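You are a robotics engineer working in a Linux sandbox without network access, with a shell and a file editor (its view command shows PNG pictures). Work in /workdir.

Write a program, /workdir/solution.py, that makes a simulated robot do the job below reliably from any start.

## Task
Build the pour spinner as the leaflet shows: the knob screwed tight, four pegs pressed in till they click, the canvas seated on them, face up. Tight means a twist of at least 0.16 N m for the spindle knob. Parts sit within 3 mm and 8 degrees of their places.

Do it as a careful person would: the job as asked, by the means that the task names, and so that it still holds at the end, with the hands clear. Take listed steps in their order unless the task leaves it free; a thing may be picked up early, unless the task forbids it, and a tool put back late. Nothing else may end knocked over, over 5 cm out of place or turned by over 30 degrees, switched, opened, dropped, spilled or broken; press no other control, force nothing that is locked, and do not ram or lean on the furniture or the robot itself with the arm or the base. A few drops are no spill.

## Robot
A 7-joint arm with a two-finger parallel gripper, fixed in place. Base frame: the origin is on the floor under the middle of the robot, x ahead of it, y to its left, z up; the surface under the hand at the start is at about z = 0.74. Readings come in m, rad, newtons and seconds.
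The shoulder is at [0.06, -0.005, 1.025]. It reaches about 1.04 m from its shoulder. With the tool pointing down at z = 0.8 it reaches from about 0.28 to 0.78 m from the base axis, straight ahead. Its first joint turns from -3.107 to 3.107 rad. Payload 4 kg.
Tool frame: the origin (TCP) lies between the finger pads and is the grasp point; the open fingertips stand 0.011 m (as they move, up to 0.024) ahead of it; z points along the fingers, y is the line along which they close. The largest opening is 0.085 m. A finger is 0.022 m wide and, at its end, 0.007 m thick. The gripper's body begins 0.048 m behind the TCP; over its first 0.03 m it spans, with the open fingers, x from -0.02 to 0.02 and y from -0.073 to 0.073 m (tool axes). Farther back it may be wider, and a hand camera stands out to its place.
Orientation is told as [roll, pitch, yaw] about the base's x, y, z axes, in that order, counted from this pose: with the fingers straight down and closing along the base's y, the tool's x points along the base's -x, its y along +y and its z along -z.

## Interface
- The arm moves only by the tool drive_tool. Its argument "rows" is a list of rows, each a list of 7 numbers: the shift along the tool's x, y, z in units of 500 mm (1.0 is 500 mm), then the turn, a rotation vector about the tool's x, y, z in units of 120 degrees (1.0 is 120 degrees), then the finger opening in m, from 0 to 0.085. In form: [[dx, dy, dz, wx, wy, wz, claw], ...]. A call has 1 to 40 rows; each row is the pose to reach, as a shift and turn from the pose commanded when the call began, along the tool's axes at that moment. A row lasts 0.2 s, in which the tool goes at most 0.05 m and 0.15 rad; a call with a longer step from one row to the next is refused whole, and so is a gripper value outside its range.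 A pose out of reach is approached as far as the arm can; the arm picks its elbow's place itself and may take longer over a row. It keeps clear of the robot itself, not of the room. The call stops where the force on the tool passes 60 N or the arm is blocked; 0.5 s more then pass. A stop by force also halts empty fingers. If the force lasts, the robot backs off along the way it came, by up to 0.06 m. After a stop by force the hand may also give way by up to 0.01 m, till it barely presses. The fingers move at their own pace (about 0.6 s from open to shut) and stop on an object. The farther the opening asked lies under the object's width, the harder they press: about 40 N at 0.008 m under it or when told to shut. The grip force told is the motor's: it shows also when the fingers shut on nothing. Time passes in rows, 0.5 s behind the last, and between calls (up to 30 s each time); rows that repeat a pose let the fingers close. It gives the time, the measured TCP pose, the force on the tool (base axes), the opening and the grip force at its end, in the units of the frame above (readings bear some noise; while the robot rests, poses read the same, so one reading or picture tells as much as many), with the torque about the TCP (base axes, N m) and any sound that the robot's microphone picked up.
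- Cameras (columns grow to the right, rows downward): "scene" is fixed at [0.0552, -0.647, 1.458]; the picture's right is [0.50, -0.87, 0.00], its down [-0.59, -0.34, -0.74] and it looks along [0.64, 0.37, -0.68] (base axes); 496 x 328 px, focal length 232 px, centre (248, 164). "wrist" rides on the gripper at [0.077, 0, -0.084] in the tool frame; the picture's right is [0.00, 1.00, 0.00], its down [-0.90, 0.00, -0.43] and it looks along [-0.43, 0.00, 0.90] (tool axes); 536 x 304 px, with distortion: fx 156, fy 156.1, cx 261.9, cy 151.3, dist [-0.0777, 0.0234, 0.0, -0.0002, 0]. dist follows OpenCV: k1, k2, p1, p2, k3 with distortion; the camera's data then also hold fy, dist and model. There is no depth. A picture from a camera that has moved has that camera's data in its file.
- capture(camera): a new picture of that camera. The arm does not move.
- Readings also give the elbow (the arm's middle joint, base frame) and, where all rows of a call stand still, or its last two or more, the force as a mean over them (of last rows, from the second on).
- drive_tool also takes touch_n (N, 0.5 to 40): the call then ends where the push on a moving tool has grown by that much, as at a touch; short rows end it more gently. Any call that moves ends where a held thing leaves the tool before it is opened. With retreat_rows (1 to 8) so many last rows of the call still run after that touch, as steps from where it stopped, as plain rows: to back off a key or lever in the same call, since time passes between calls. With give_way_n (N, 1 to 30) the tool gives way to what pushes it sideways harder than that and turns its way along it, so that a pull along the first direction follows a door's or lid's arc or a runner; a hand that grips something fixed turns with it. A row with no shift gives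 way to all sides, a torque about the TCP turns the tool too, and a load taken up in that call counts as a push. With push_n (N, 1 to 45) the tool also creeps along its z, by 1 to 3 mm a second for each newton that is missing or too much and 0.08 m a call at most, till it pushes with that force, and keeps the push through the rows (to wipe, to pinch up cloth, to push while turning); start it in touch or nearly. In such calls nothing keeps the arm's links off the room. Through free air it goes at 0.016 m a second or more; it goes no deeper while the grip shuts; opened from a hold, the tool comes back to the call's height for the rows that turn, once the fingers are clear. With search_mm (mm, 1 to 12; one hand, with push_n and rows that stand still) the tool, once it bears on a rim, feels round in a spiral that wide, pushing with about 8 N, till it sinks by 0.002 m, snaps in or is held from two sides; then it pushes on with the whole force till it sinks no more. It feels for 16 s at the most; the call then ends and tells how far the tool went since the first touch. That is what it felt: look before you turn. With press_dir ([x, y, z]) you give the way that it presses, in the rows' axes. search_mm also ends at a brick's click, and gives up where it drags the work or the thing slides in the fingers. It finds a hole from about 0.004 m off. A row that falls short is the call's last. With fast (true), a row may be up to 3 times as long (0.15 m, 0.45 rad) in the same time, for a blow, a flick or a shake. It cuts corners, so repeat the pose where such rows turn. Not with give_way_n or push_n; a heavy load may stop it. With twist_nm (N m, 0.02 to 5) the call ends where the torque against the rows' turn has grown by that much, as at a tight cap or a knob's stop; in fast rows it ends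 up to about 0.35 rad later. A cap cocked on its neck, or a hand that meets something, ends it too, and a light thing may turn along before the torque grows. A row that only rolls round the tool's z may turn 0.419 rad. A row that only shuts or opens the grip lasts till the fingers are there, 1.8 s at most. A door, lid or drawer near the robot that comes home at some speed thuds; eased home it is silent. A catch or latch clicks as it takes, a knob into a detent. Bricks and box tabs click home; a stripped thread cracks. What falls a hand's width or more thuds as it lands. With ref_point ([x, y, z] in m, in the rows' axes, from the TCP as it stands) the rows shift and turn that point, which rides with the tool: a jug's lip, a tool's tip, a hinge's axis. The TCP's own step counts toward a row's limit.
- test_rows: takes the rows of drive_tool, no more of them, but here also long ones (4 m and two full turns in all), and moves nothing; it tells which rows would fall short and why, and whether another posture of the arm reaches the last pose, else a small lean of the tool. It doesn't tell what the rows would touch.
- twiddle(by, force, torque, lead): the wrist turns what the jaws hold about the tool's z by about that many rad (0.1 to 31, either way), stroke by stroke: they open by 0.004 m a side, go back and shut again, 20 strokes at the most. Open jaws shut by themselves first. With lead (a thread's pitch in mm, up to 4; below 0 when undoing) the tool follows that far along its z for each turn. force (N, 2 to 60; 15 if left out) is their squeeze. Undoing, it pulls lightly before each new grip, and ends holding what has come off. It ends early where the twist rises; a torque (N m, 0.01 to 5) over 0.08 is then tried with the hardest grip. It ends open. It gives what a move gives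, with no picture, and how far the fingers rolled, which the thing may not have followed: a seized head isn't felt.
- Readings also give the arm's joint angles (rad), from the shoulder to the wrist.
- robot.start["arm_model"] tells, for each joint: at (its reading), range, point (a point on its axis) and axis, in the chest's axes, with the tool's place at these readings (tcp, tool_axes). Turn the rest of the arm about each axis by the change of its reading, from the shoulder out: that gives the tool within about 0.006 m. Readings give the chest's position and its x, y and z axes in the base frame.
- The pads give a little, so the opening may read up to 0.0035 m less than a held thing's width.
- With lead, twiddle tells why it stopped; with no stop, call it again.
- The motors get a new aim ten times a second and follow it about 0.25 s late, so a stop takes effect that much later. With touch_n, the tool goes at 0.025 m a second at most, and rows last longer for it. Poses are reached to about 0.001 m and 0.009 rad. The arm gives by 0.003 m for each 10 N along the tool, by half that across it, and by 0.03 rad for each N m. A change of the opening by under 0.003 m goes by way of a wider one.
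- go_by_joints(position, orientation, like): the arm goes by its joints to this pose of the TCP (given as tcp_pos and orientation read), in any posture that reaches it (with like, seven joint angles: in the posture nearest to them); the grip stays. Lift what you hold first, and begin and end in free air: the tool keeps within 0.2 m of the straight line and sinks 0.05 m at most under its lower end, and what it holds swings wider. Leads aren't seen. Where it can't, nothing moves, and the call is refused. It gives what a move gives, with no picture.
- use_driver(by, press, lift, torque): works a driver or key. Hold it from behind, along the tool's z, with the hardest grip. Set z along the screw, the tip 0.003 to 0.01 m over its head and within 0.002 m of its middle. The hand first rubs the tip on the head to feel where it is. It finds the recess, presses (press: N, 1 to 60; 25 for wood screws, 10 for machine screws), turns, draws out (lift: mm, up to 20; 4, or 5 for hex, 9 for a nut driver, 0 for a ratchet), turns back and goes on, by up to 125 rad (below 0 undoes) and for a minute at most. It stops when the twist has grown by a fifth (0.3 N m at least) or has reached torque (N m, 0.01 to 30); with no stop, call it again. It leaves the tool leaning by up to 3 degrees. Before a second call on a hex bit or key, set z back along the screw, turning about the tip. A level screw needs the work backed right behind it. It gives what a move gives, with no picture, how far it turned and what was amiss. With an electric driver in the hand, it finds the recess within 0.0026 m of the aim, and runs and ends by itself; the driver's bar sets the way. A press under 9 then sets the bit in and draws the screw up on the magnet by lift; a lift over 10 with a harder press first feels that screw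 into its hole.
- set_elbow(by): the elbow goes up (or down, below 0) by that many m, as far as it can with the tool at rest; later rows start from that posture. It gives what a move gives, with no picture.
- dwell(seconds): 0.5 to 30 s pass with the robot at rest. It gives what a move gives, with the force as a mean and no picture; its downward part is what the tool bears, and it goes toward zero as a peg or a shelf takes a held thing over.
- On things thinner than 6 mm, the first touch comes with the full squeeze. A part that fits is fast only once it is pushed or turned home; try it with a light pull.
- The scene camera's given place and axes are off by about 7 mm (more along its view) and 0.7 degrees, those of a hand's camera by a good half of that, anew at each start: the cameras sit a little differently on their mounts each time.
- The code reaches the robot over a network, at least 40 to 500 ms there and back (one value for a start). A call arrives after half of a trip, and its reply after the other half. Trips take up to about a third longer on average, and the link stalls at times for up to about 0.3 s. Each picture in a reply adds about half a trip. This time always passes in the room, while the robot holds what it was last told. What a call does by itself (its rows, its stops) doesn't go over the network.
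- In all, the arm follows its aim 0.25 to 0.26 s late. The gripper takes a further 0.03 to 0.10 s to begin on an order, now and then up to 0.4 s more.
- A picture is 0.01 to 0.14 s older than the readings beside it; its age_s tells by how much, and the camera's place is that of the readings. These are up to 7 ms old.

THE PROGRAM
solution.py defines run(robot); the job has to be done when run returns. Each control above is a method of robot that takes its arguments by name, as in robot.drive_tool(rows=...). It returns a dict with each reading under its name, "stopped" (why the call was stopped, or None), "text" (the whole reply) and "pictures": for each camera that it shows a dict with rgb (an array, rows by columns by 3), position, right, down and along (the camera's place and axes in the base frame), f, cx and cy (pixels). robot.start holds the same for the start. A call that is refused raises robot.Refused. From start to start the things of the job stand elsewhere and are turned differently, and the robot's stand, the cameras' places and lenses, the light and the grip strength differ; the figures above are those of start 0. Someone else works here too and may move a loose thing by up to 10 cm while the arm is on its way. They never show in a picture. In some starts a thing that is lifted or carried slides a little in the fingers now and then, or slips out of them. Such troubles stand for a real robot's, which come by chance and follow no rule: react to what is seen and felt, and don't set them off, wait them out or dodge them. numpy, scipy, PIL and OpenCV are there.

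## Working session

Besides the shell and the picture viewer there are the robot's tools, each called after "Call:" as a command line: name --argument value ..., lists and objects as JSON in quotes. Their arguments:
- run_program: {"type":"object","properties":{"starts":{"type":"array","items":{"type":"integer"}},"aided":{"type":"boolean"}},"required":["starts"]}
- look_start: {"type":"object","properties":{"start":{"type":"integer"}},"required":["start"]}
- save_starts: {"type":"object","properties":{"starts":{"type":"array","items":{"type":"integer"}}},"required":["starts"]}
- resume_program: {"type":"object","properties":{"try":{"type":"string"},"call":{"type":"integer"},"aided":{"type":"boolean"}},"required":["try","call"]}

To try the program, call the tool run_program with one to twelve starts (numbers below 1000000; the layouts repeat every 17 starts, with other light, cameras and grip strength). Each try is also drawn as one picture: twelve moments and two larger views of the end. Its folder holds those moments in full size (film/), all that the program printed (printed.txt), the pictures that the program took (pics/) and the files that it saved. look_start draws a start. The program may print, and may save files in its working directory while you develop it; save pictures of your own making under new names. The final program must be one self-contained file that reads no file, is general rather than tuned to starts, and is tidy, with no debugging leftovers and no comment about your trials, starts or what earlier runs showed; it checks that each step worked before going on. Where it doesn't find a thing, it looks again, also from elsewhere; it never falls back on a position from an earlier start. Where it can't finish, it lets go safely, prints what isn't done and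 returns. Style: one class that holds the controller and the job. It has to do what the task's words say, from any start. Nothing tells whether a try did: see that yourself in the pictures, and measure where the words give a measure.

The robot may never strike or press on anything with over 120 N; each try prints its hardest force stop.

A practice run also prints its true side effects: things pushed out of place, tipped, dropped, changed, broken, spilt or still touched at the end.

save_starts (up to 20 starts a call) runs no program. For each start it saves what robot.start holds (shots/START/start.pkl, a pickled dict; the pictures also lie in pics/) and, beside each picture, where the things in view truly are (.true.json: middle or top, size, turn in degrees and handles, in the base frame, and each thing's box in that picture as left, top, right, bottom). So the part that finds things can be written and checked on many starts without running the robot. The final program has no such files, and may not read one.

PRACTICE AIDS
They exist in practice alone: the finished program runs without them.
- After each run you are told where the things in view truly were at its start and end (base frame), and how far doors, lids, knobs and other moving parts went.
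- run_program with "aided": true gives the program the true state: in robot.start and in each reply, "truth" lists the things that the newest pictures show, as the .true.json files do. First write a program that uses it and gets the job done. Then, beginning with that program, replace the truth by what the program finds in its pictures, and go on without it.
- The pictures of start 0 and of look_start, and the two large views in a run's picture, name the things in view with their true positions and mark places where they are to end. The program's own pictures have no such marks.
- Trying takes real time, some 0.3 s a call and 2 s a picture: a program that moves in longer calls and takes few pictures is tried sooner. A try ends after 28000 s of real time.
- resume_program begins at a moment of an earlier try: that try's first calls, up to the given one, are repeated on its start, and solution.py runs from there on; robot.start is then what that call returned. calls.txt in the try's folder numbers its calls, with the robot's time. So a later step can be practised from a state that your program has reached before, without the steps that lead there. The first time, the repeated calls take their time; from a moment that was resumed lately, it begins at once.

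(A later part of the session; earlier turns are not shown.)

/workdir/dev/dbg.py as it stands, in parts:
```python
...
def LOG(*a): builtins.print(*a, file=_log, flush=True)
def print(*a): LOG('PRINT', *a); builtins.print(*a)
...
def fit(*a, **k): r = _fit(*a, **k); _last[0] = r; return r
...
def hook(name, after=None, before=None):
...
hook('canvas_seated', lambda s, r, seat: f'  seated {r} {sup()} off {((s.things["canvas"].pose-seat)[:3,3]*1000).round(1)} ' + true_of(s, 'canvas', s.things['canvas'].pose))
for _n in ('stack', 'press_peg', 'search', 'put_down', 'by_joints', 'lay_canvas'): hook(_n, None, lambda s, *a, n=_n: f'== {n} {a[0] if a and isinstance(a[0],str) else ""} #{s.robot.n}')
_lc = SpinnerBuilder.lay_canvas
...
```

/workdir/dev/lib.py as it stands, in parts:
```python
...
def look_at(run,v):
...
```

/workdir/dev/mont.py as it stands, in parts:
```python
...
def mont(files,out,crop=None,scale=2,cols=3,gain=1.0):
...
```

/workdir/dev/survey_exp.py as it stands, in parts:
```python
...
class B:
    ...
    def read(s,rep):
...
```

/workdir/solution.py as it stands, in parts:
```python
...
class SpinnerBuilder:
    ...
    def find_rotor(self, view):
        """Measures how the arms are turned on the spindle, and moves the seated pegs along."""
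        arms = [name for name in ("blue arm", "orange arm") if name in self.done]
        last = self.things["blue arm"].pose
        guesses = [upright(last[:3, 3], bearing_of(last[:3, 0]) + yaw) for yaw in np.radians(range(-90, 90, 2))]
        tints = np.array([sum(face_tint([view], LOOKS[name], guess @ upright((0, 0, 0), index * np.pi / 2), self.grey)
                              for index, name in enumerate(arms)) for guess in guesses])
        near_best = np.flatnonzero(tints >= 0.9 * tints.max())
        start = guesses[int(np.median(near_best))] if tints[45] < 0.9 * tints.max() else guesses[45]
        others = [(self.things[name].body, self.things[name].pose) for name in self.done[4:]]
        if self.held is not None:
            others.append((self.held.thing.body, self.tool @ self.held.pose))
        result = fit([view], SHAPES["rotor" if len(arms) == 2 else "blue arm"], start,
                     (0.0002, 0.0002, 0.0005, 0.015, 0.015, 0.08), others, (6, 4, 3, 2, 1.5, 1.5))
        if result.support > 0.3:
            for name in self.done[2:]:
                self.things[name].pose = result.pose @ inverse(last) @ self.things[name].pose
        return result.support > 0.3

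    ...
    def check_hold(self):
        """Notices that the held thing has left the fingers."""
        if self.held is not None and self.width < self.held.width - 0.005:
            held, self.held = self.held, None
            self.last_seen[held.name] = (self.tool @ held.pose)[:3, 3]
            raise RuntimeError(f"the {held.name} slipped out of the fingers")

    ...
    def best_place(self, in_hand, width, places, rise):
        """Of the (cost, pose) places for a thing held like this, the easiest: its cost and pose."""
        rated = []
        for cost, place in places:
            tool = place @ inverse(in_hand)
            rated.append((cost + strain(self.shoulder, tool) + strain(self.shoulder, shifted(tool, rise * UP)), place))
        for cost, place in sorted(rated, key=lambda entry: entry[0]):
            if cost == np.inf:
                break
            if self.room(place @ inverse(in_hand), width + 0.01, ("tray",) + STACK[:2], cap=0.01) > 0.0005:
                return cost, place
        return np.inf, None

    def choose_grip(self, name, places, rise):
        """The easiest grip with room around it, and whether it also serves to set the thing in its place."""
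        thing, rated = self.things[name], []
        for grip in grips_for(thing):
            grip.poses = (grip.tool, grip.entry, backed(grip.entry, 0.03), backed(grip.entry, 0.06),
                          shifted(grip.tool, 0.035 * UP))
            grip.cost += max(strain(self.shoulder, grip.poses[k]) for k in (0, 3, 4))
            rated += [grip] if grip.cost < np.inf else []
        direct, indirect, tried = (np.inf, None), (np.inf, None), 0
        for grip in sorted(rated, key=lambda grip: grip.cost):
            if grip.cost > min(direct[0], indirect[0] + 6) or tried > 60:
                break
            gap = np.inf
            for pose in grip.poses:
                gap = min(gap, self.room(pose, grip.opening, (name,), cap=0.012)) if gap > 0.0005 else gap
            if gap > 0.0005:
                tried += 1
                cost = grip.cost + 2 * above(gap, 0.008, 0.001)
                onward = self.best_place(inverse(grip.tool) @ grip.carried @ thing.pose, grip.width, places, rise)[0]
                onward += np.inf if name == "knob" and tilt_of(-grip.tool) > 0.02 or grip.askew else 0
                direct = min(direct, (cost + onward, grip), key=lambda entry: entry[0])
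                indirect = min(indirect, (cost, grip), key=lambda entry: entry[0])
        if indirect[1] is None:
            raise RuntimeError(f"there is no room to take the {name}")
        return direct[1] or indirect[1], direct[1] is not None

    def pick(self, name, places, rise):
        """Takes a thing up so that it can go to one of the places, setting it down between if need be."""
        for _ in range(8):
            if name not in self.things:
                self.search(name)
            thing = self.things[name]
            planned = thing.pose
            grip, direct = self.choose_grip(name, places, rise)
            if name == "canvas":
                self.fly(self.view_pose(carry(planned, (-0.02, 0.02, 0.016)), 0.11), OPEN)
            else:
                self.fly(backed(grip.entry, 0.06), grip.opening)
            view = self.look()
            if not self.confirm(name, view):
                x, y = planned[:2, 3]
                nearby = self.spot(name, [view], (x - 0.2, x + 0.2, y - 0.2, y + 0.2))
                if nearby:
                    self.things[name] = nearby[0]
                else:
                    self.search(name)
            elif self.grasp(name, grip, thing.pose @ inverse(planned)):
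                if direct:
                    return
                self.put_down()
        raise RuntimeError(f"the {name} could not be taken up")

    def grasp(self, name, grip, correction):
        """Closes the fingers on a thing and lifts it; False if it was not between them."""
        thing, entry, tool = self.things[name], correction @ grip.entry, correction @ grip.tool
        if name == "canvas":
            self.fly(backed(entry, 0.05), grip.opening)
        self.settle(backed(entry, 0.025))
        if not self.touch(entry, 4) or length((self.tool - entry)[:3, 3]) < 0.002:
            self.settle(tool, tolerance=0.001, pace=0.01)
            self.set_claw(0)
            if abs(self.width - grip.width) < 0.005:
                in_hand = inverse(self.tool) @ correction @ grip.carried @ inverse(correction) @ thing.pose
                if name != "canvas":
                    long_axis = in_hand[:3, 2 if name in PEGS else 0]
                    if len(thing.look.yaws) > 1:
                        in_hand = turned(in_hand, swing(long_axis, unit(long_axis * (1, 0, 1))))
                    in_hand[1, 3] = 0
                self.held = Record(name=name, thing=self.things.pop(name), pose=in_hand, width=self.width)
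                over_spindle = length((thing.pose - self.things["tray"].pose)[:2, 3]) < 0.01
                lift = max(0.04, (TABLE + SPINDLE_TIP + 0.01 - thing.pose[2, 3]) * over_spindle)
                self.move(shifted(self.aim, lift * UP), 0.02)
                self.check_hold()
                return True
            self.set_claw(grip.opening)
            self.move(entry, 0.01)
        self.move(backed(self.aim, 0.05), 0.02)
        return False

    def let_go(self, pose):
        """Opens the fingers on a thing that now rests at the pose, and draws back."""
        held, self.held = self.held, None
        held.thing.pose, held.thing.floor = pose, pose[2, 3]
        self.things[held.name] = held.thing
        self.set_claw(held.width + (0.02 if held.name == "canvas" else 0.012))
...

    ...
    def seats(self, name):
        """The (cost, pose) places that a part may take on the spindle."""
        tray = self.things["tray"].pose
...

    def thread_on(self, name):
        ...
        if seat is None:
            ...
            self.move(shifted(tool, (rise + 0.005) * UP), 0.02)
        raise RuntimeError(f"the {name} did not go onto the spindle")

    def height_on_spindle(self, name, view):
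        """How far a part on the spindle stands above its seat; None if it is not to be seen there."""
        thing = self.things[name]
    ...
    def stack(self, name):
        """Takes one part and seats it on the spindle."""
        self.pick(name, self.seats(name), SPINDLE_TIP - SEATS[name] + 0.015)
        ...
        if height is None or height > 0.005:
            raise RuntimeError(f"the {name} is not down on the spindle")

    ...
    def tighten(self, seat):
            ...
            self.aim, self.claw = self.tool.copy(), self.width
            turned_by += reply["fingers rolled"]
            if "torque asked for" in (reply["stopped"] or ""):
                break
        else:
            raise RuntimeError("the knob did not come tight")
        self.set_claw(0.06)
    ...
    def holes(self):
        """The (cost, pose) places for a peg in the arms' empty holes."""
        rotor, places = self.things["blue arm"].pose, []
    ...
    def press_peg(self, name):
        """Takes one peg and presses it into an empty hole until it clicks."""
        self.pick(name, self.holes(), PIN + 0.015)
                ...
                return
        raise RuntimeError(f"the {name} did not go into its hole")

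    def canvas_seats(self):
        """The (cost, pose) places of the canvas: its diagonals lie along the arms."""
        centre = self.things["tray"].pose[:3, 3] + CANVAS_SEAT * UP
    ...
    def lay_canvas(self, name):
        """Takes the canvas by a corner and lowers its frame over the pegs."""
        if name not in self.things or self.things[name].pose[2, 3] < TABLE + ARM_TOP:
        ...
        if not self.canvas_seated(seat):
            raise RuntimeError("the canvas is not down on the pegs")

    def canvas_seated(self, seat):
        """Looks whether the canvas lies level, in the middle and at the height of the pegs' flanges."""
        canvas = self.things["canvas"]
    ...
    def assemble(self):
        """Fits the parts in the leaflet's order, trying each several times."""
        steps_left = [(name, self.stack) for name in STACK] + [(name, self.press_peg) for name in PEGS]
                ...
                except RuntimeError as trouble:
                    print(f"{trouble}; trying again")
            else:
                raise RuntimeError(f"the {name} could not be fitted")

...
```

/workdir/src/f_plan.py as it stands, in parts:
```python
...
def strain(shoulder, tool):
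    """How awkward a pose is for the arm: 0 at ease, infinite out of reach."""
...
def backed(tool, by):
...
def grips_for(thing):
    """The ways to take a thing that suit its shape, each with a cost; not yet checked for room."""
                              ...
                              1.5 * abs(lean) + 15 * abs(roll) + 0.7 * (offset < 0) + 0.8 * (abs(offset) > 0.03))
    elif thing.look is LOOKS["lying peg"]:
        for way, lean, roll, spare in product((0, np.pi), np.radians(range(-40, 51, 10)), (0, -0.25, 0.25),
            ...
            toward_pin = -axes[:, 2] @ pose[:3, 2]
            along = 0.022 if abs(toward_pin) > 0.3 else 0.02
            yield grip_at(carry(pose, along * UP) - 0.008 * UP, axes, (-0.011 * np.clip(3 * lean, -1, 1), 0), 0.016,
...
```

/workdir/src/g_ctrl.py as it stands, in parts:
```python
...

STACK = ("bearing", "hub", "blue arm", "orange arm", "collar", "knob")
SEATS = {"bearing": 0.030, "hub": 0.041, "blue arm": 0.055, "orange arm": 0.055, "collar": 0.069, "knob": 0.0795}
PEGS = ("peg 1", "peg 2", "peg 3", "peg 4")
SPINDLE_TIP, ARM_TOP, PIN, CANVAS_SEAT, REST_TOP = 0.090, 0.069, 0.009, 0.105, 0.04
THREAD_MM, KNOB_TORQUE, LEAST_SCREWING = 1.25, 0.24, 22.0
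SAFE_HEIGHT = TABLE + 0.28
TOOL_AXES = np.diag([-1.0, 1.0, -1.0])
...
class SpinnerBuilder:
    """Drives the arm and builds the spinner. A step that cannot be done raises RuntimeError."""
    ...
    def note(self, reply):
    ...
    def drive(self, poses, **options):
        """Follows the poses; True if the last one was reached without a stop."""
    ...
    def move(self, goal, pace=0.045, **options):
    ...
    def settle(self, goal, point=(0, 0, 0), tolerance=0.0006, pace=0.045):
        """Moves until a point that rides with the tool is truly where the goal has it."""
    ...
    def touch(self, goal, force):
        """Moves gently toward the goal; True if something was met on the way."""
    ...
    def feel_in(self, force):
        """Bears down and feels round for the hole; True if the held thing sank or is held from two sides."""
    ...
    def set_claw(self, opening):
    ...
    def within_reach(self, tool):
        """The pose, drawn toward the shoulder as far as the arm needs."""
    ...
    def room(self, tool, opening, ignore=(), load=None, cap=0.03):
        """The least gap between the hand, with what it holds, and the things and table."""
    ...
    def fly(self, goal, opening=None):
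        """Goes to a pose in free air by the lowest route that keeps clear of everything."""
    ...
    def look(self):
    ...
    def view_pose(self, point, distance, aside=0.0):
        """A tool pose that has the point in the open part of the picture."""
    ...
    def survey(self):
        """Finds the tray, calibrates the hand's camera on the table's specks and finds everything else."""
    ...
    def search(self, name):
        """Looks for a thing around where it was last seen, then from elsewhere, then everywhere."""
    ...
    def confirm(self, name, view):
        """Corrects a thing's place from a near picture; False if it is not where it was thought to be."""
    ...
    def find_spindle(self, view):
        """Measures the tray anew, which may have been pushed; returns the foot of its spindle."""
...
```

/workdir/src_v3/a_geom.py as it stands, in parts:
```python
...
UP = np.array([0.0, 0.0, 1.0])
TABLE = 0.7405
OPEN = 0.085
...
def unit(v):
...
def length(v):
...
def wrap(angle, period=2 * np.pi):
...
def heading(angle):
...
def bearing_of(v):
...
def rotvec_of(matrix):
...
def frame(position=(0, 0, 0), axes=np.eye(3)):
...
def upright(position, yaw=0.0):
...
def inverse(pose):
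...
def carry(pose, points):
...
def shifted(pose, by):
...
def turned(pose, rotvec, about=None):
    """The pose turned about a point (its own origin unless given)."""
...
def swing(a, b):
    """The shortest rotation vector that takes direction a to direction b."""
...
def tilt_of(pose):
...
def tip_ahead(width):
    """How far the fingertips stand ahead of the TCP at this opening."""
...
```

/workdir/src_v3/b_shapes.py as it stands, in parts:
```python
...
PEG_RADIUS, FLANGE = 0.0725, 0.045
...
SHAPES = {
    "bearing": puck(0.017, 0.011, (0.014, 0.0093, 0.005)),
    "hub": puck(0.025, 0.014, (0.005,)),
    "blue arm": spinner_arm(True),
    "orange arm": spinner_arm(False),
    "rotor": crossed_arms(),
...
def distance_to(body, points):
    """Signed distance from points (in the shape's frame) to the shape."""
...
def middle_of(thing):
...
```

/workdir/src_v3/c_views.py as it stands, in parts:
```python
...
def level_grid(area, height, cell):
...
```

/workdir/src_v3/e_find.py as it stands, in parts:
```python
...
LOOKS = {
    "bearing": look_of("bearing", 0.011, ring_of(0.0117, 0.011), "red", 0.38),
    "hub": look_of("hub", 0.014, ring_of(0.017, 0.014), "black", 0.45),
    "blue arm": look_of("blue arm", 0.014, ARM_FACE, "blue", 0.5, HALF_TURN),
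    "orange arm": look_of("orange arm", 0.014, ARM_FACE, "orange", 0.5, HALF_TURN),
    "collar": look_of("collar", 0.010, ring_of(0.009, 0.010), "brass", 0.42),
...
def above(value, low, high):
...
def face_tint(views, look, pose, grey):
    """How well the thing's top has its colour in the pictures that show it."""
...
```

```bash
cd /workdir; python - <<'E'
p='/workdir/src/f_plan.py'; s=open(p).read()
s=s.replace("along = 0.022 if abs(toward_pin) > 0.3 else 0.02","along = 0.023 if toward_pin > 0.3 else 0.018")
open(p,'w').write(s)
E
cat > src/h_job.py <<'E'
    def find_rotor(self, view):
        """Measures how the arms are turned on the spindle, and moves the seated pegs along."""
        arms = [name for name in ("blue arm", "orange arm") if name in self.done]
        last = self.things["blue arm"].pose
        others = [(self.things[name].body, self.things[name].pose) for name in self.done[4:]]
        if self.held is not None:
            others.append((self.held.thing.body, self.held_pose()))

        def tint(pose):
            return np.mean([face_tint([view], LOOKS[name], pose @ upright((0, 0, 0), index * np.pi / 2), self.grey)
                            for index, name in enumerate(arms)])

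        def fitted(yaw):
            return fit([view], SHAPES["rotor" if len(arms) == 2 else "blue arm"], upright(last[:3, 3], yaw),
                       (0.0002, 0.0002, 0.0005, 0.015, 0.015, 0.08), others, (6, 4, 3, 2, 1.5, 1.5))

        result = fitted(bearing_of(last[:3, 0]))
        if result.support < 0.6:
            yaws = bearing_of(last[:3, 0]) + np.radians(range(-90, 90, 2))
            tints = np.array([tint(upright(last[:3, 3], yaw)) for yaw in yaws])
            likely = np.angle(np.exp(2j * yaws[tints >= 0.9 * tints.max()]).sum()) / 2
            other = fitted(yaws[45] + wrap(likely - yaws[45], np.pi))
            result = max(result, other, key=lambda entry: entry.support)
        found = result.support > 0.35 and tint(result.pose) > 0.2
        for name in self.done[2:] if found else ():
            self.things[name].pose = result.pose @ inverse(last) @ self.things[name].pose
        return found

    def inspect_rotor(self):
        """Looks at the spindle and its arms from above, from several sides if need be."""
        for aside in (0.0, 0.8, -0.8):
            self.fly(self.view_pose(self.things["tray"].pose[:3, 3] + ARM_TOP * UP, 0.12, aside), OPEN)
            view = self.look()
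            self.find_spindle(view)
            if self.find_rotor(view):
                return
        raise RuntimeError("the arms are not to be seen on the spindle")

    # ------------------------------------------------------------ handling

    def held_pose(self):
        return self.tool @ self.held.pose

    def check_hold(self):
        """Notices that the held thing has left the fingers."""
        if self.held is not None and self.width < self.held.width - 0.005:
            name = self.held.name
            self.last_seen[name], self.held = self.held_pose()[:3, 3], None
            raise RuntimeError(f"the {name} slipped out of the fingers")

    def check_in_hand(self, view):
        """Measures how the held thing sits in the fingers, where it may have slid down or tipped."""
        held, before = self.held, self.held_pose()
        pivot = carry(inverse(held.pose), (0, 0, tip_ahead(held.width) - 0.008))
        level = unit(np.cross(self.tool[:3, 1], UP))
        axes = np.array([level, self.tool[:3, 1], np.cross(level, self.tool[:3, 1])]).T
        tipping = 0.1 if held.name.endswith("arm") else 0.04 if held.name in PEGS else 0.01
        tight, loose = (fit([view], held.thing.body, before, (aside, 0.0005, 0.004, 0.005, tipping, 0.005),
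                            reaches=(6, 4, 3, 2, 1.5, 1.5), about=pivot, axes=axes) for aside in (0.0002, 0.004))
        result = loose if loose.support > tight.support + 0.1 else tight
        if result.support > 0.3:
            trust = 1.0 if length((result.pose - before)[:3, 3]) > 0.0025 else 0.5
            after = turned(before, trust * rotvec_of(result.pose @ inverse(before)))
            held.pose = inverse(self.tool) @ shifted(after, trust * (result.pose - before)[:3, 3])

    def best_place(self, in_hand, width, places, rise):
        """Of the (cost, pose) places for a thing held like this, the easiest: its cost and pose."""
        rated = []
        for cost, place in places:
            tool = place @ inverse(in_hand)
            rated.append((cost + strain(self.shoulder, tool) + strain(self.shoulder, shifted(tool, rise * UP)), place))
        for cost, place in sorted(rated, key=lambda entry: entry[0]):
            if cost == np.inf:
                break
            if self.room(place @ inverse(in_hand), width + 0.01, ("tray",) + STACK[:2], cap=0.01) > 0.0005:
                return cost, place
        return np.inf, None

    def place_for(self, places, rise):
        """The easiest of the places for the held thing."""
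        place = self.best_place(self.held.pose, self.held.width, places, rise)[1]
        if place is None:
            raise RuntimeError(f"the {self.held.name} cannot reach its place as it is held")
        return place

    def choose_grip(self, name, places, rise):
        """The easiest grip with room around it, and whether it also serves to set the thing in a place."""
        thing, rated = self.things[name], []
        for grip in grips_for(thing):
            grip.poses = (grip.tool, grip.entry, backed(grip.entry, 0.03), backed(grip.entry, 0.06),
                          shifted(grip.tool, 0.035 * UP))
            grip.cost += max(strain(self.shoulder, grip.poses[k]) for k in (0, 3, 4))
            rated += [grip] if grip.cost < np.inf else []
        direct, indirect, tried = (np.inf, None), (np.inf, None), 0
        for grip in sorted(rated, key=lambda grip: grip.cost):
            if grip.cost > min(direct[0], indirect[0] + 6) or tried > 60:
                break
            gap = np.inf
            for pose in grip.poses:
                gap = min(gap, self.room(pose, grip.opening, (name,), cap=0.012)) if gap > 0.0005 else gap
            if gap > 0.0005:
                tried += 1
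                cost = grip.cost + 2 * above(gap, 0.008, 0.001)
                onward = self.best_place(inverse(grip.tool) @ grip.carried @ thing.pose, grip.width, places, rise)[0]
                onward += np.inf if name == "knob" and tilt_of(-grip.tool) > 0.02 or grip.askew else 0
                direct = min(direct, (cost + onward, grip), key=lambda entry: entry[0])
                indirect = min(indirect, (cost, grip), key=lambda entry: entry[0])
        if indirect[1] is None:
            raise RuntimeError(f"there is no room to take the {name}")
        return direct[1] or indirect[1], direct[1] is not None

    def pick(self, name, places, rise):
        """Takes a thing up so that it can go to one of the places, setting it down between if need be."""
        for _ in range(10):
            if name not in self.things:
                self.search(name)
            thing = self.things[name]
            planned, is_lying = thing.pose, thing.look is LOOKS["lying peg"]
            grip, direct = self.choose_grip(name, self.table_places(name, np.eye(4)) if is_lying else places, rise)
            if name == "canvas":
                self.fly(self.view_pose(carry(planned, (-0.02, 0.02, 0.016)), 0.11), OPEN)
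            else:
                self.fly(backed(grip.entry, 0.06), grip.opening)
            view = self.look()
            if not self.confirm(name, view):
                x, y = planned[:2, 3]
                nearby = self.spot(name, [view], (x - 0.2, x + 0.2, y - 0.2, y + 0.2))
                if nearby:
                    self.things[name] = nearby[0]
                else:
                    self.search(name)
            elif self.grasp(name, grip, thing.pose @ inverse(planned)):
                if direct and not is_lying:
                    return
                self.put_down()
        raise RuntimeError(f"the {name} could not be taken up")

    def grasp(self, name, grip, correction):
        """Closes the fingers on a thing and lifts it; False if it was not between them."""
        thing, entry, tool = self.things[name], correction @ grip.entry, correction @ grip.tool
        if name == "canvas":
            self.fly(backed(entry, 0.05), grip.opening)
        self.settle(backed(entry, 0.025))
        if not self.touch(entry, 4) or length((self.tool - entry)[:3, 3]) < 0.002:
            self.settle(tool, tolerance=0.001, pace=0.01)
            self.set_claw(0)
            if abs(self.width - grip.width) < 0.005:
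                in_hand = inverse(self.tool) @ correction @ grip.carried @ inverse(correction) @ thing.pose
                if name != "canvas":
                    long_axis = in_hand[:3, 2 if name in PEGS else 0]
                    if len(thing.look.yaws) > 1:
                        in_hand = turned(in_hand, swing(long_axis, unit(long_axis * (1, 0, 1))))
                    in_hand[1, 3] = 0
                self.held = Record(name=name, thing=self.things.pop(name), pose=in_hand, width=self.width)
                self.handled.add(name)
                self.lift_clear()
                return True
            self.set_claw(grip.opening)
            self.move(entry, 0.01)
        self.move(backed(self.aim, 0.05), 0.02)
        return False

    def lift_clear(self):
        """Lifts the held thing straight up, and off the spindle if it is on it."""
        pose = self.held_pose()
        on_spindle = length((pose - self.things["tray"].pose)[:2, 3]) < 0.01
        self.rise(TABLE + SPINDLE_TIP + 0.015 - pose[2, 3] if on_spindle and self.held.name in STACK else 0.04)
        self.check_hold()

    def let_go(self, pose):
        """Opens the fingers on a thing that now rests at the pose, and draws back."""
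        held, self.held = self.held, None
        held.thing.pose, held.thing.floor = pose, pose[2, 3]
        self.things[held.name] = held.thing
        self.set_claw(held.width + (0.012 if held.name in STACK else 0.02))
        self.move(self.within_reach(backed(self.aim, 0.05)), 0.02)

    def table_places(self, name, resting):
        """The (cost, pose) places on the freest spots of the table for a thing that rests like this at the origin."""
        tray = self.things["tray"].pose[:3, 3]
        grid = level_grid((tray[0] - 0.27, tray[0] - 0.04, tray[1] - 0.1, tray[1] + 0.45), TABLE, 0.03).reshape(-1, 3)
        gaps = np.min([distance_to(thing.body, carry(inverse(thing.pose), grid + 0.008 * UP))
                       for other, thing in self.things.items() if other != name], axis=0)
        radius = 0.09 if name.endswith("arm") else 0.03
        costs = 8 * above(gaps - radius, 0.07, 0.0) + np.linalg.norm(grid - tray, axis=1)
        return [(costs[k], upright(grid[k], yaw) @ resting)
                for k in np.argsort(costs)[:8] for yaw in np.arange(12) * np.pi / 6]

    def put_down(self):
        """Sets the held thing on a free spot of the table, a peg on its pin if it can be."""
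        held = self.held
        places = self.table_places(held.name, np.eye(4))
        if held.thing.look is LOOKS["lying peg"]:
            as_it_lay = shifted(held.thing.pose, -np.array([*middle_of(held.thing)[:2], held.thing.floor]))
            places += [(cost + 7 + unit(place[:3, 3] - self.shoulder) @ place[:3, 2], place)
                       for cost, place in self.table_places(held.name, as_it_lay)]
        place = self.place_for(places, 0.04)
        self.fly(shifted(place, 0.02 * UP) @ inverse(held.pose))
        self.check_in_hand(self.look())
        tool = place @ inverse(held.pose)
        self.move(shifted(tool, 0.01 * UP))
        self.touch(shifted(tool, -0.008 * UP), 2)
        self.check_hold()
        if held.name in PEGS:
            held.thing.look = LOOKS["peg" if tilt_of(place) < 0.5 else "lying peg"]
        self.let_go(shifted(place, (self.held_pose() - place)[:3, 3] * (1, 1, 0)))
        held.thing.floor = TABLE

    # ------------------------------------------------------------ the job

    def seats(self, name):
        """The (cost, pose) places that a part may take on the spindle."""
        tray = self.things["tray"].pose
        spot = tray[:3, 3] + SEATS[name] * UP
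        if name == "orange arm":
            yaw = bearing_of(self.things["blue arm"].pose[:3, 0])
            return [(0, upright(spot, yaw + way * np.pi / 2)) for way in (-1, 1)]
        yaws = np.arange(24) * np.pi / 12
        return [(3 * abs(np.cos(yaw)) * (name == "blue arm"), upright(spot, yaw)) for yaw in yaws]

    def thread_on(self, name):
        """Lowers the held part over the spindle, to its seat or the knob to its thread; returns the seat."""
        held, rise = self.held, SPINDLE_TIP - SEATS[name]
        seat = self.place_for(self.seats(name), rise + 0.015)
        allowed = rise - 0.0015 if name == "knob" else 0.003
        for _ in range(4):
            self.fly(shifted(seat, (rise + 0.015) * UP) @ inverse(held.pose))
            view = self.look()
            self.check_in_hand(view)
            self.find_spindle(view)
            if name == "orange arm":
                self.find_rotor(view)
            seat = min((place for _, place in self.seats(name)),
                       key=lambda place: length(rotvec_of(inverse(place) @ seat)))
            tool = seat @ inverse(held.pose)
            self.settle(shifted(tool, (rise + 0.005) * UP), held.pose[:3, 3])
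            self.touch(shifted(tool, -0.005 * UP), 5)
            self.check_hold()
            for tries_left in (3, 2, 1, 0):
                if (self.held_pose() - seat)[2, 3] < allowed:
                    return seat
                if tries_left and self.feel_in(6) and name == "knob":
                    return seat
            if self.held_pose()[2, 3] < TABLE + SPINDLE_TIP - 0.015:
                held.pose = inverse(self.tool) @ frame([*seat[:2, 3], self.held_pose()[2, 3]], self.held_pose()[:3, :3])
            self.lift_clear()
        raise RuntimeError(f"the {name} did not go onto the spindle")

    def height_on_spindle(self, name, view):
        """How far a part on the spindle stands above its seat; None if it is not to be seen there."""
        thing = self.things[name]
        start = frame(self.things["tray"].pose[:3, 3] + SEATS[name] * UP, thing.pose[:3, :3])
        spins = 0.08 * name.endswith("arm")
        fits = [fit([view], thing.body, shifted(start, z * UP), (0.0003, 0.0003, 0.003, spins / 4, spins, spins),
                    [(SHAPES["tray"], self.things["tray"].pose)], axes=start[:3, :3]) for z in (0, 0.007, 0.014)]
        best = max(fits, key=lambda result: result.support - 5 * (result.pose - start)[2, 3])
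        if best.support < 0.3 or face_tint([view], thing.look, best.pose, self.grey) < 0.25:
            return None
        height = (best.pose - start)[2, 3]
        thing.pose = best.pose if height > SEEN_HIGH else upright(start[:3, 3], bearing_of(best.pose[:3, 0]))
        thing.floor = thing.pose[2, 3]
        return height

    def stack(self, name):
        """Takes one part and seats it on the spindle."""
        self.pick(name, self.seats(name), SPINDLE_TIP - SEATS[name] + 0.015)
        seat = self.thread_on(name)
        if name == "knob":
            self.tighten(seat)
        else:
            self.let_go(seat)
        for aside in (0.0, 1.2):
            self.fly(self.view_pose(seat[:3, 3], 0.085, aside), OPEN)
            view = self.look()
            self.find_spindle(view)
            height = self.height_on_spindle(name, view)
            if height is not None and (height < SEEN_HIGH or name == "knob"):
                return
        raise RuntimeError(f"the {name} is not down on the spindle")

    def twist_knob(self, by):
        """One run of turns along the thread; returns how far the fingers rolled and why they stopped."""
        reply = self.note(self.robot.twiddle(by=by, force=15, torque=KNOB_TORQUE * (1 if by > 0 else 2),
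                                             lead=float(np.sign(by)) * THREAD_MM))
        self.aim, self.claw = self.tool.copy(), self.width
        return abs(reply["fingers rolled"]), reply["stopped"] or ""

    def tighten(self, seat):
        """Screws the knob down until the twist rises to its torque; undoes it if that comes too soon."""
        total, why = 0.0, ""
        while total < 3 * LEAST_SCREWING and "torque asked for" not in why:
            rolled, why = self.twist_knob(25)
            total += max(rolled, 5)
        if "torque asked for" in why and total < LEAST_SCREWING:
            self.twist_knob(-min(total + 6, 31))
            self.set_claw(0)
            self.lift_clear()
            raise RuntimeError("the knob jammed on its thread")
        self.let_go(seat)
        if "torque asked for" not in why:
            raise RuntimeError("the knob did not come tight")

    def holes(self):
        """The (cost, pose) places for a peg in the arms' empty holes."""
        rotor, places = self.things["blue arm"].pose, []
        seated = [self.things[name].pose[:3, 3] for name in self.done if name in PEGS]
        for angle in np.arange(4) * np.pi / 2:
            hole = carry(rotor, PEG_RADIUS * heading(angle) + (0.014 - PIN) * UP)
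            if all(length(hole - peg) > 0.03 for peg in seated):
                places += [(0, upright(hole, yaw)) for yaw in np.arange(18) * np.pi / 9]
        return places

    def press_peg(self, name):
        """Takes one peg and presses it into an empty hole until it clicks."""
        self.pick(name, self.holes(), PIN + 0.015)
        held = self.held
        seat = self.place_for(self.holes(), PIN + 0.015)
        for force, aside in ((15, 0), (18, 0), (20, 0.002), (20, -0.002)):
            self.fly(shifted(seat, (PIN + 0.012) * UP) @ inverse(held.pose))
            view = self.look()
            self.check_in_hand(view)
            spindle = self.find_spindle(view)
            if not self.find_rotor(view):
                self.inspect_rotor()
            hole = min((place[:3, 3] for _, place in self.holes()), key=lambda spot: length(spot - seat[:3, 3]))
            seat = frame(hole, seat[:3, :3])
            tool = shifted(seat, aside * unit(np.cross(UP, hole - spindle))) @ inverse(held.pose)
            if length((tool - self.tool)[:2, 3]) > 0.01:
                self.fly(shifted(tool, (PIN + 0.012) * UP))
            self.settle(shifted(tool, (PIN + 0.003) * UP), held.pose[:3, 3], 0.0004)
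            clicks = self.clicks
            if self.touch(shifted(tool, -0.002 * UP), 2):
                self.feel_in(force)
            if self.clicks > clicks:
                self.let_go(seat)
                return
            self.rise(0.02)
            self.check_hold()
        raise RuntimeError(f"the {name} did not go into its hole")

    def canvas_seats(self):
        """The (cost, pose) places of the canvas: its diagonals lie along the arms."""
        centre = self.things["tray"].pose[:3, 3] + CANVAS_SEAT * UP
        yaw = bearing_of(self.things["blue arm"].pose[:3, 0]) + np.pi / 4
        return [(0, upright(centre, yaw + k * np.pi / 2)) for k in range(4)]

    def lay_canvas(self, name):
        """Takes the canvas by a corner and lowers its frame over the pegs."""
        if name not in self.things or self.things[name].pose[2, 3] < TABLE + ARM_TOP:
            self.inspect_rotor()
        self.pick(name, self.canvas_seats(), 0.03)
        held = self.held
        seat = self.place_for(self.canvas_seats(), 0.03)
        tool = seat @ inverse(held.pose)
        self.fly(shifted(tool, 0.03 * UP))
        self.look()
        self.settle(shifted(tool, 0.015 * UP), held.pose[:3, 3])
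        self.touch(tool, 3)
        self.check_hold()
        self.let_go(seat)
        if not self.canvas_seated(seat):
            raise RuntimeError("the canvas is not down on the pegs")

    def canvas_seated(self, seat):
        """Looks whether the canvas lies level, in the middle and at the height of the pegs' flanges."""
        canvas = self.things["canvas"]
        self.fly(self.view_pose(carry(seat, 0.016 * UP), 0.1), OPEN)
        view = self.look()
        fits = [fit([view], canvas.body, shifted(seat, z * UP), (0.005, 0.005, 0.005, 0.05, 0.05, 0.05),
                    reaches=(12, 8, 5, 3, 2, 1.5, 1.5)) for z in (0, 0.008)]
        best = max(fits, key=lambda result: result.support)
        canvas.pose = best.pose
        off = (best.pose - seat)[:3, 3]
        return best.support > 0.5 and length(off[:2]) < 0.004 and abs(off[2]) < 0.003 and tilt_of(best.pose) < 0.03

    def assemble(self):
        """Fits the parts in the leaflet's order, trying each several times."""
        steps_left = [(name, self.stack) for name in STACK] + [(name, self.press_peg) for name in PEGS]
        for name, step in (steps_left + [("canvas", self.lay_canvas)])[len(self.done):]:
            for attempt in range(5):
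                try:
                    if self.held is not None:
                        self.put_down()
                    step(name)
                    self.done.append(name)
                    break
                except RuntimeError as trouble:
                    print(f"{trouble}; trying again")
            else:
                raise RuntimeError(f"the {name} could not be fitted")

    def build(self):
        try:
            self.survey()
            self.assemble()
        except RuntimeError as trouble:
            print(trouble)
        self.rise(0.08)


def run(robot):
    SpinnerBuilder(robot).build()
E
sed -i 's/^SAFE_HEIGHT = TABLE + 0.28/SAFE_HEIGHT, SEEN_HIGH = TABLE + 0.28, 0.0052/' src/g_ctrl.py
python - <<'E'
p='/workdir/dev/dbg.py'; s=open(p).read()
s=s.replace("for _n in ('stack',","""hook('feel_in', lambda s, r, *a: f'  feel {r} clicks {s.clicks}' + (f' z {s.held_pose()[2,3]-TABLE:.4f}' if s.held else ''))
hook('twist_knob', lambda s, r, *a: f'  twist {r}')
hook('grasp', lambda s, r, *a: f'  grasp {r} w {s.width}')
for _n in ('inspect_rotor', 'stack',""")
open(p,'w').write(s)
E
cat > /tmp/go.py <<'E'
def go(b):
    for n in PEGS:
        b.press_peg(n); b.done.append(n)
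    b.robot.canvas=True
    b.inspect_rotor()
    b.robot.capture(camera='scene')
    b.pick('canvas', b.canvas_seats(), 0.03)
    held=b.held
    seat = b.best_place(held.pose, held.width, b.canvas_seats(), 0.03)[1]
    tool = seat @ inverse(held.pose)
    LOG('seat',seat[:3,3],np.degrees(bearing_of(seat[:3,0])),'tool z',tool[:3,2])
    b.fly(shifted(tool, 0.03 * UP)); b.look(); b.robot.capture(camera='scene')
    for off in [(0,0),(2,0),(4,0),(6,0),(-2,0),(-4,0),(-6,0),(0,2),(0,4),(0,6),(0,-2),(0,-4),(0,-6),(4,4),(-4,-4),(4,-4),(-4,4),(0,0)]:
        t=shifted(tool, seat[:3,:3]@np.array([*off,0])/1000)
        b.settle(shifted(t, 0.013 * UP), held.pose[:3, 3],0.0008)
        r0=b.robot.dwell(seconds=1.0)
        b.touch(shifted(t,-0.005*UP), 2)
        b.drive([shifted(b.aim,-0.003*UP)]*2)
        r=b.note(b.robot.dwell(seconds=1.0))
        b.look()
        P=b.tool@held.pose
        F=np.array(r['mean force'])-r0['mean force']; M=np.array(r['moment'])-r0['moment']
        c=b.tool[:3,3]+np.array([-M[1],M[0],0])/max(F[2],0.3)
        T={t['name']:t for t in b.robot.truth}
        LOG('OFF',off,'true',(seat[:3,:3].T@(np.array(T['square canvas']['centre'])-T['spinner base']['centre'])*1000).round(1),T['square canvas']['tilt'],T['square canvas']['yaw'],T.get('blue spinner arm',{}).get('yaw'),'z',round(P[2,3]-TABLE,4),'F',F.round(2),'M',M.round(3),'at',(carry(inverse(seat),c)[:2]*1000).round(0),T['spinner base']['centre'])
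        b.move(shifted(t,0.013*UP),0.01)
E
dev/res 017_start128 29 /tmp/go.py; grep -n -A3 'look v29' runs/017_start128/log.txt
```

```text
1643 solution.py
call 145
236:  look v29 #145 
237-  spindle sup 0.65/785 [ 0.6204 -0.2696] tray true [0.621, -0.27, 0.785] err [-0.6  0.4  0. ] tilt 0.0/0 
238-  height 1.2 knob true [0.621, -0.27, 0.828] err [-0.6  0.3  1.5] tilt 0.0/0 
239-== press_peg peg 1 #145
```

```bash
cd /workdir; sed -i "s/^def go(b):/def go(b):\n    b.done=list(STACK)/" /tmp/go.py; dev/res 017_start128 29 /tmp/go.py
```

```text
1644 solution.py
call 145
```

Call:
resume_program --try "017_start128" --call 145 --aided true

```text
start 128: the program crashed; ended at 556 s after 66 calls; force stops 0; side effects: none; picture: runs/025_start128/film.png
truly, at the start (base frame, m): ball bearing middle [0.394, -0.194, 0.745], turned -40.0 degrees; hub disc middle [0.571, 0.075, 0.747], turned -136.0 degrees; blue spinner arm middle [0.587, -0.095, 0.747], turned -3.0 degrees; orange spinner arm middle [0.385, 0.007, 0.747], turned 81.0 degrees; square canvas middle [0.598, -0.578, 0.788], turned -79.0 degrees; canvas peg middle [0.408, -0.544, 0.767], turned -18.0 degrees; canvas peg middle [0.448, -0.193, 0.767], turned 86.0 degrees; canvas peg middle [0.353, -0.39, 0.767], turned 64.0 degrees; canvas peg middle [0.729, -0.528, 0.767], turned -147.0 degrees; spindle knob middle [0.593, -0.003, 0.749], turned 165.0 degrees
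truly, at the end (base frame, m): blue spinner arm middle [0.621, -0.27, 0.802], turned -87.0 degrees; orange spinner arm middle [0.621, -0.27, 0.802], turned 1.0 degrees; square canvas middle [0.598, -0.578, 0.788], turned -79.0 degrees; canvas peg middle [0.624, -0.341, 0.828], turned 4.0 degrees; canvas peg middle [0.549, -0.272, 0.828], turned 87.0 degrees; canvas peg middle [0.618, -0.199, 0.828], turned 108.0 degrees; canvas peg middle [0.727, -0.61, 0.75], turned 63.0 degrees; spindle knob middle [0.621, -0.27, 0.828], turned 140.0 degrees; peg rack middle [0.606, -0.46, 0.748], turned -90.0 degrees; canvas rest middle [0.598, -0.578, 0.76], turned -79.0 degrees; pink squeeze bottle middle [0.916, -0.63, 0.819], turned -90.0 degrees; pour spinner leaflet middle [0.892, -0.332, 0.873], turned -91.0 degrees; spinner base middle [0.621, -0.27, 0.785], turned -90.0 degrees
Traceback (most recent call last):
  File "solution.py", line 1642, in run
    try: go(b)
         ~~^^^
  File "solution.py", line 1612, in go
    b.press_peg(n); b.done.append(n)
    ~~~~~~~~~~~^^^
  File "solution.py", line 1571, in g
    t0 = time.process_time(); r = f(s, *a, **k); dt = time.process_time() - t0
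                                  ~^^^^^^^^^^^^
  File "solution.py", line 1444, in press_peg
    self.pick(name, self.holes(), PIN + 0.015)
    ~~~~~~~~~^^^^^^^^^^^^^^^^^^^^^^^^^^^^^^^^^
  File "solution.py", line 1248, in pick
    grip, direct = self.choose_grip(name, self.table_places(name, np.eye(4)) if is_lying else places, rise)
                   ~~~~~~~~~~~~~~~~^^^^^^^^^^^^^^^^^^^^^^^^^^^^^^^^^^^^^^^^^^^^^^^^^^^^^^^^^^^^^^^^^^^^^^^^
  File "solution.py", line 1571, in g
    t0 = time.process_time(); r = f(s, *a, **k); dt = time.process_time() - t0
                                  ~^^^^^^^^^^^^
  File "solution.py", line 1238, in choose_grip
    raise RuntimeError(f"there is no room to take the {name}")
RuntimeError: there is no room to take the peg 4
```

```bash
cd /workdir; dev/L 128 | cut -c1-220
```

```text
== press_peg peg 1 #0
  grip peg 1 direct True cost 0.00 lean 0 open 0.025 posture [ 0.44  0.65 -0.07] 
  confirm True sup 0.59/132 peg 1 true [0.448, -0.193, 0.767] err [-0.3  0.4  0.5] tilt 0.0/0 
  touch False 
  grasp True w 0.0103 
  prior         [ 0.5  0.  70.6] peg 1 true [0.549, -0.27, 0.847] err [-0.9  0.  -0.9] tilt 0.2/0
  in hand sup 0.62/97 [ 0.6 -0.2 69.6] peg 1 true [0.549, -0.27, 0.847] err [-0.7  0.1  0.1] tilt 0.0/0 
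  spindle sup 0.69/610 [ 0.6198 -0.2694] tray true [0.621, -0.27, 0.785] err [-1.2  0.6  0. ] tilt 0.0/0 
  rotor True sup 0.85/967 yaw 90.1 blue arm true [0.621, -0.27, 0.802] err [-1.   0.8  0.1] tilt 0.5/0 yawerr 0.1 
  touch True z 0.0661 
  feel True clicks 1 z 0.0575 
== press_peg peg 2 #20
  grip peg 2 direct True cost 0.00 lean 0 open 0.025 posture [ 0.49  0.75 -0.13] 
  confirm True sup 0.73/133 peg 2 true [0.353, -0.39, 0.767] err [-0.9  0.5  0.5] tilt 0.0/0 
  touch False 
  grasp True w 0.0101 
  prior         [-0.5  0.  70.4] peg 2 true [0.621, -0.196, 0.848] err [-1.2  0.1 -0.4] tilt 0.4/1
  in hand sup 0.62/100 [-0.3 -0.2 70. ] peg 2 true [0.621, -0.196, 0.848] err [-1.1  0.2 -0. ] tilt 0.5/1 
  spindle sup 0.63/701 [ 0.6203 -0.27  ] tray true [0.621, -0.27, 0.785] err [-0.7  0.   0. ] tilt 0.0/0 
  rotor True sup 0.87/948 yaw 90.5 blue arm true [0.621, -0.27, 0.802] err [-0.7  0.3 -0.3] tilt 0.6/0 yawerr 0.5 
  touch True z 0.0647 
  feel True clicks 2 z 0.0565 
== press_peg peg 3 #37
  grip peg 3 direct True cost 0.00 lean 0 open 0.025 posture [ 0.65  1.14 -0.05] 
  confirm True sup 0.77/132 peg 3 true [0.408, -0.544, 0.767] err [-0.6  1.1  0.5] tilt 0.0/0 
  touch False 
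  grasp True w 0.0095 
  prior         [-0.6  0.  70.1] peg 3 true [0.621, -0.343, 0.851] err [-0.2  0.1 -0.1] tilt 0.1/0
  in hand sup 0.75/85 [-0.5  0.1 69.5] peg 3 true [0.621, -0.343, 0.851] err [-0.2  0.   0.5] tilt 0.2/0 
  spindle sup 0.66/689 [ 0.6202 -0.2694] tray true [0.621, -0.27, 0.785] err [-0.8  0.6  0. ] tilt 0.0/0 
  rotor True sup 0.85/602 yaw 89.6 blue arm true [0.621, -0.271, 0.802] err [-0.9  1.7 -0.4] tilt 0.5/0 yawerr 0.6 
  touch True z 0.0649 
  feel True clicks 3 z 0.0567 
== press_peg peg 4 #52
  grip peg 4 direct True cost 0.84 lean 32 open 0.025 posture [0.68 0.66 0.27] 
  confirm True sup 0.81/110 peg 4 true [0.729, -0.528, 0.767] err [-0.7  0.3  0.5] tilt 0.0/0 
  touch False 
  grasp False w 0.0247 
  grip peg 4 direct True cost 0.84 lean 32 open 0.025 posture [0.68 0.66 0.27] 
  confirm False sup 0.08/110 peg 4 true [0.727, -0.61, 0.75] err [ 1.3 82.3 17.5] tilt 0.0/83 
  spot peg 4 [(array([ 0.704, -0.594,  0.748]), np.float64(0.56), 1.5)] 
Traceback (most recent call last):
  File "solution.py", line 1642, in run
    try: go(b)
         ~~^^^
  File "solution.py", line 1612, in go
    b.press_peg(n); b.done.append(n)
    ~~~~~~~~~~~^^^
  File "solution.py", line 1571, in g
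    t0 = time.process_time(); r = f(s, *a, **k); dt = time.process_time() - t0
                                  ~^^^^^^^^^^^^
  File "solution.py", line 1444, in press_peg
    self.pick(name, self.holes(), PIN + 0.015)
    ~~~~~~~~~^^^^^^^^^^^^^^^^^^^^^^^^^^^^^^^^^
  File "solution.py", line 1248, in pick
    grip, direct = self.choose_grip(name, self.table_places(name, np.eye(4)) if is_lying else places, rise)
                   ~~~~~~~~~~~~~~~~^^^^^^^^^^^^^^^^^^^^^^^^^^^^^^^^^^^^^^^^^^^^^^^^^^^^^^^^^^^^^^^^^^^^^^^^
  File "solution.py", line 1571, in g
    t0 = time.process_time(); r = f(s, *a, **k); dt = time.process_time() - t0
                                  ~^^^^^^^^^^^^
  File "solution.py", line 1238, in choose_grip
    raise RuntimeError(f"there is no room to take the {name}")
RuntimeError: there is no room to take the peg 4
```

```bash
cd /workdir; dev/L 128 all | sed -n '/press_peg peg 4/,/Trace/p' | cut -c1-220; cat > /tmp/t.py <<'E'
exec(open('/workdir/dev/lib.py').read())
ims=[]
for v in (7,8):
    view,st=look_at('025_',v)
    ims.append(cv2.resize(np.clip((view.rgb[:,:,::-1]/255)**0.7*255,0,255).astype(np.uint8),None,fx=1.5,fy=1.5,interpolation=cv2.INTER_CUBIC))
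    print([t for t in st['truth'] if 'peg' in t['name'] or 'canvas' in t['name']])
mont(ims,'v/a.png',scale=1,cols=2)
E
python /tmp/t.py
```

```text
== press_peg peg 4 #52
  grip peg 4 direct True cost 0.84 lean 32 open 0.025 posture [0.68 0.66 0.27] 
    #53 drive 7  [0.6977, -0.5097, 0.8628] F [-0.1, 0.2, 0.3]  w 0.0246 t 537.0  
  look v7 #54 
  confirm True sup 0.81/110 peg 4 true [0.729, -0.528, 0.767] err [-0.7  0.3  0.5] tilt 0.0/0 
    #55 drive 1  [0.7132, -0.5189, 0.8377] F [0.9, -0.5, 3.1]  w 0.0246 t 538.8  
    #56 drive 1  [0.7122, -0.5172, 0.8335] F [0.3, -0.8, 0.0]  w 0.0246 t 539.9  
    #57 drive 1  [0.7122, -0.5172, 0.8335] F [0.2, -0.2, -0.1]  w 0.0246 t 541.0  
    #58 drive 1  [0.7123, -0.5186, 0.8346] F [-0.5, -0.5, -0.2]  w 0.0246 t 542.1  
    #59 drive 13 {'touch_n': 4} [0.7224, -0.5258, 0.8129] F [0.0, 0.0, 0.0] [-0.01, 0.0, 0.0] w 0.0246 t 545.6  
  touch False 
    #60 drive 1  [0.7232, -0.5246, 0.8132] F [0.7, -0.3, 0.0]  w 0.0246 t 546.7  
    #61 drive 1  [0.7232, -0.5247, 0.8134] F [0.4, 0.1, -0.5]  w 0.0 t 548.2  
    #62 drive 1  [0.7231, -0.5246, 0.8132] F [-0.6, -0.1, 0.3]  w 0.0247 t 549.8  
    #63 drive 1  [0.7229, -0.525, 0.8133] F [-0.5, -0.5, 0.7]  w 0.0247 t 550.9  
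    #64 drive 3  [0.7013, -0.5113, 0.8556] F [-0.1, -0.1, 0.7]  w 0.0247 t 552.5  
  grasp False w 0.0247 
  grip peg 4 direct True cost 0.84 lean 32 open 0.025 posture [0.68 0.66 0.27] 
    #65 drive 2  [0.6956, -0.5094, 0.8644] F [0.2, 0.0, 0.0]  w 0.0247 t 555.3  
  look v8 #66 
  confirm False sup 0.08/110 peg 4 true [0.727, -0.61, 0.75] err [ 1.3 82.3 17.5] tilt 0.0/83 
  spot peg 4 [(array([ 0.704, -0.594,  0.748]), np.float64(0.56), 1.5)] 
Traceback (most recent call last):
[{'name': 'square canvas', 'centre': [0.598, -0.578, 0.788], 'size': [0.15, 0.15, 0.016], 'yaw': -79.0, 'tilt': 0, 'foot_top_z': [0.78, 0.796]}, {'name': 'canvas peg', 'centre': [0.624, -0.341, 0.828], 'size': [0.024, 0.024, 0.055], 'yaw': 4.0, 'tilt': 2, 'foot_top_z': [0.799, 0.856]}, {'name': 'canvas peg', 'centre': [0.549, -0.272, 0.828], 'size': [0.024, 0.024, 0.055], 'yaw': 87.0, 'tilt': 2, 'foot_top_z': [0.799, 0.856]}, {'name': 'canvas peg', 'centre': [0.618, -0.199, 0.828], 'size': [0.024, 0.024, 0.055], 'yaw': 108.0, 'tilt': 3, 'foot_top_z': [0.799, 0.856]}, {'name': 'canvas peg', 'centre': [0.729, -0.528, 0.767], 'size': [0.024, 0.024, 0.055], 'yaw': -147.0, 'tilt': 0, 'foot_top_z': [0.74, 0.795]}, {'name': 'peg rack', 'centre': [0.606, -0.46, 0.748], 'size': [0.044, 0.2, 0.016], 'yaw': -90.0, 'tilt': 0, 'foot_top_z': [0.74, 0.756]}, {'name': 'canvas rest', 'centre': [0.598, -0.578, 0.76], 'size': [0.06, 0.17, 0.04], 'yaw': -79.0, 'tilt': 0, 'foot_top_z': [0.74, 0.78]}]
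[{'name': 'square canvas', 'centre': [0.598, -0.578, 0.788], 'size': [0.15, 0.15, 0.016], 'yaw': -79.0, 'tilt': 0, 'foot_top_z': [0.78, 0.796]}, {'name': 'canvas peg', 'centre': [0.624, -0.341, 0.828], 'size': [0.024, 0.024, 0.055], 'yaw': 4.0, 'tilt': 2, 'foot_top_z': [0.799, 0.856]}, {'name': 'canvas peg', 'centre': [0.549, -0.272, 0.828], 'size': [0.024, 0.024, 0.055], 'yaw': 87.0, 'tilt': 2, 'foot_top_z': [0.799, 0.856]}, {'name': 'canvas peg', 'centre': [0.618, -0.199, 0.828], 'size': [0.024, 0.024, 0.055], 'yaw': 108.0, 'tilt': 3, 'foot_top_z': [0.799, 0.856]}, {'name': 'canvas peg', 'centre': [0.727, -0.61, 0.75], 'size': [0.024, 0.024, 0.055], 'yaw': 63.0, 'tilt': 83, 'foot_top_z': [0.73, 0.77]}, {'name': 'peg rack', 'centre': [0.606, -0.46, 0.748], 'size': [0.044, 0.2, 0.016], 'yaw': -90.0, 'tilt': 0, 'foot_top_z': [0.74, 0.756]}, {'name': 'canvas rest', 'centre': [0.598, -0.578, 0.76], 'size': [0.06, 0.17, 0.04], 'yaw': -79.0, 'tilt': 0, 'foot_top_z': [0.74, 0.78]}]
```

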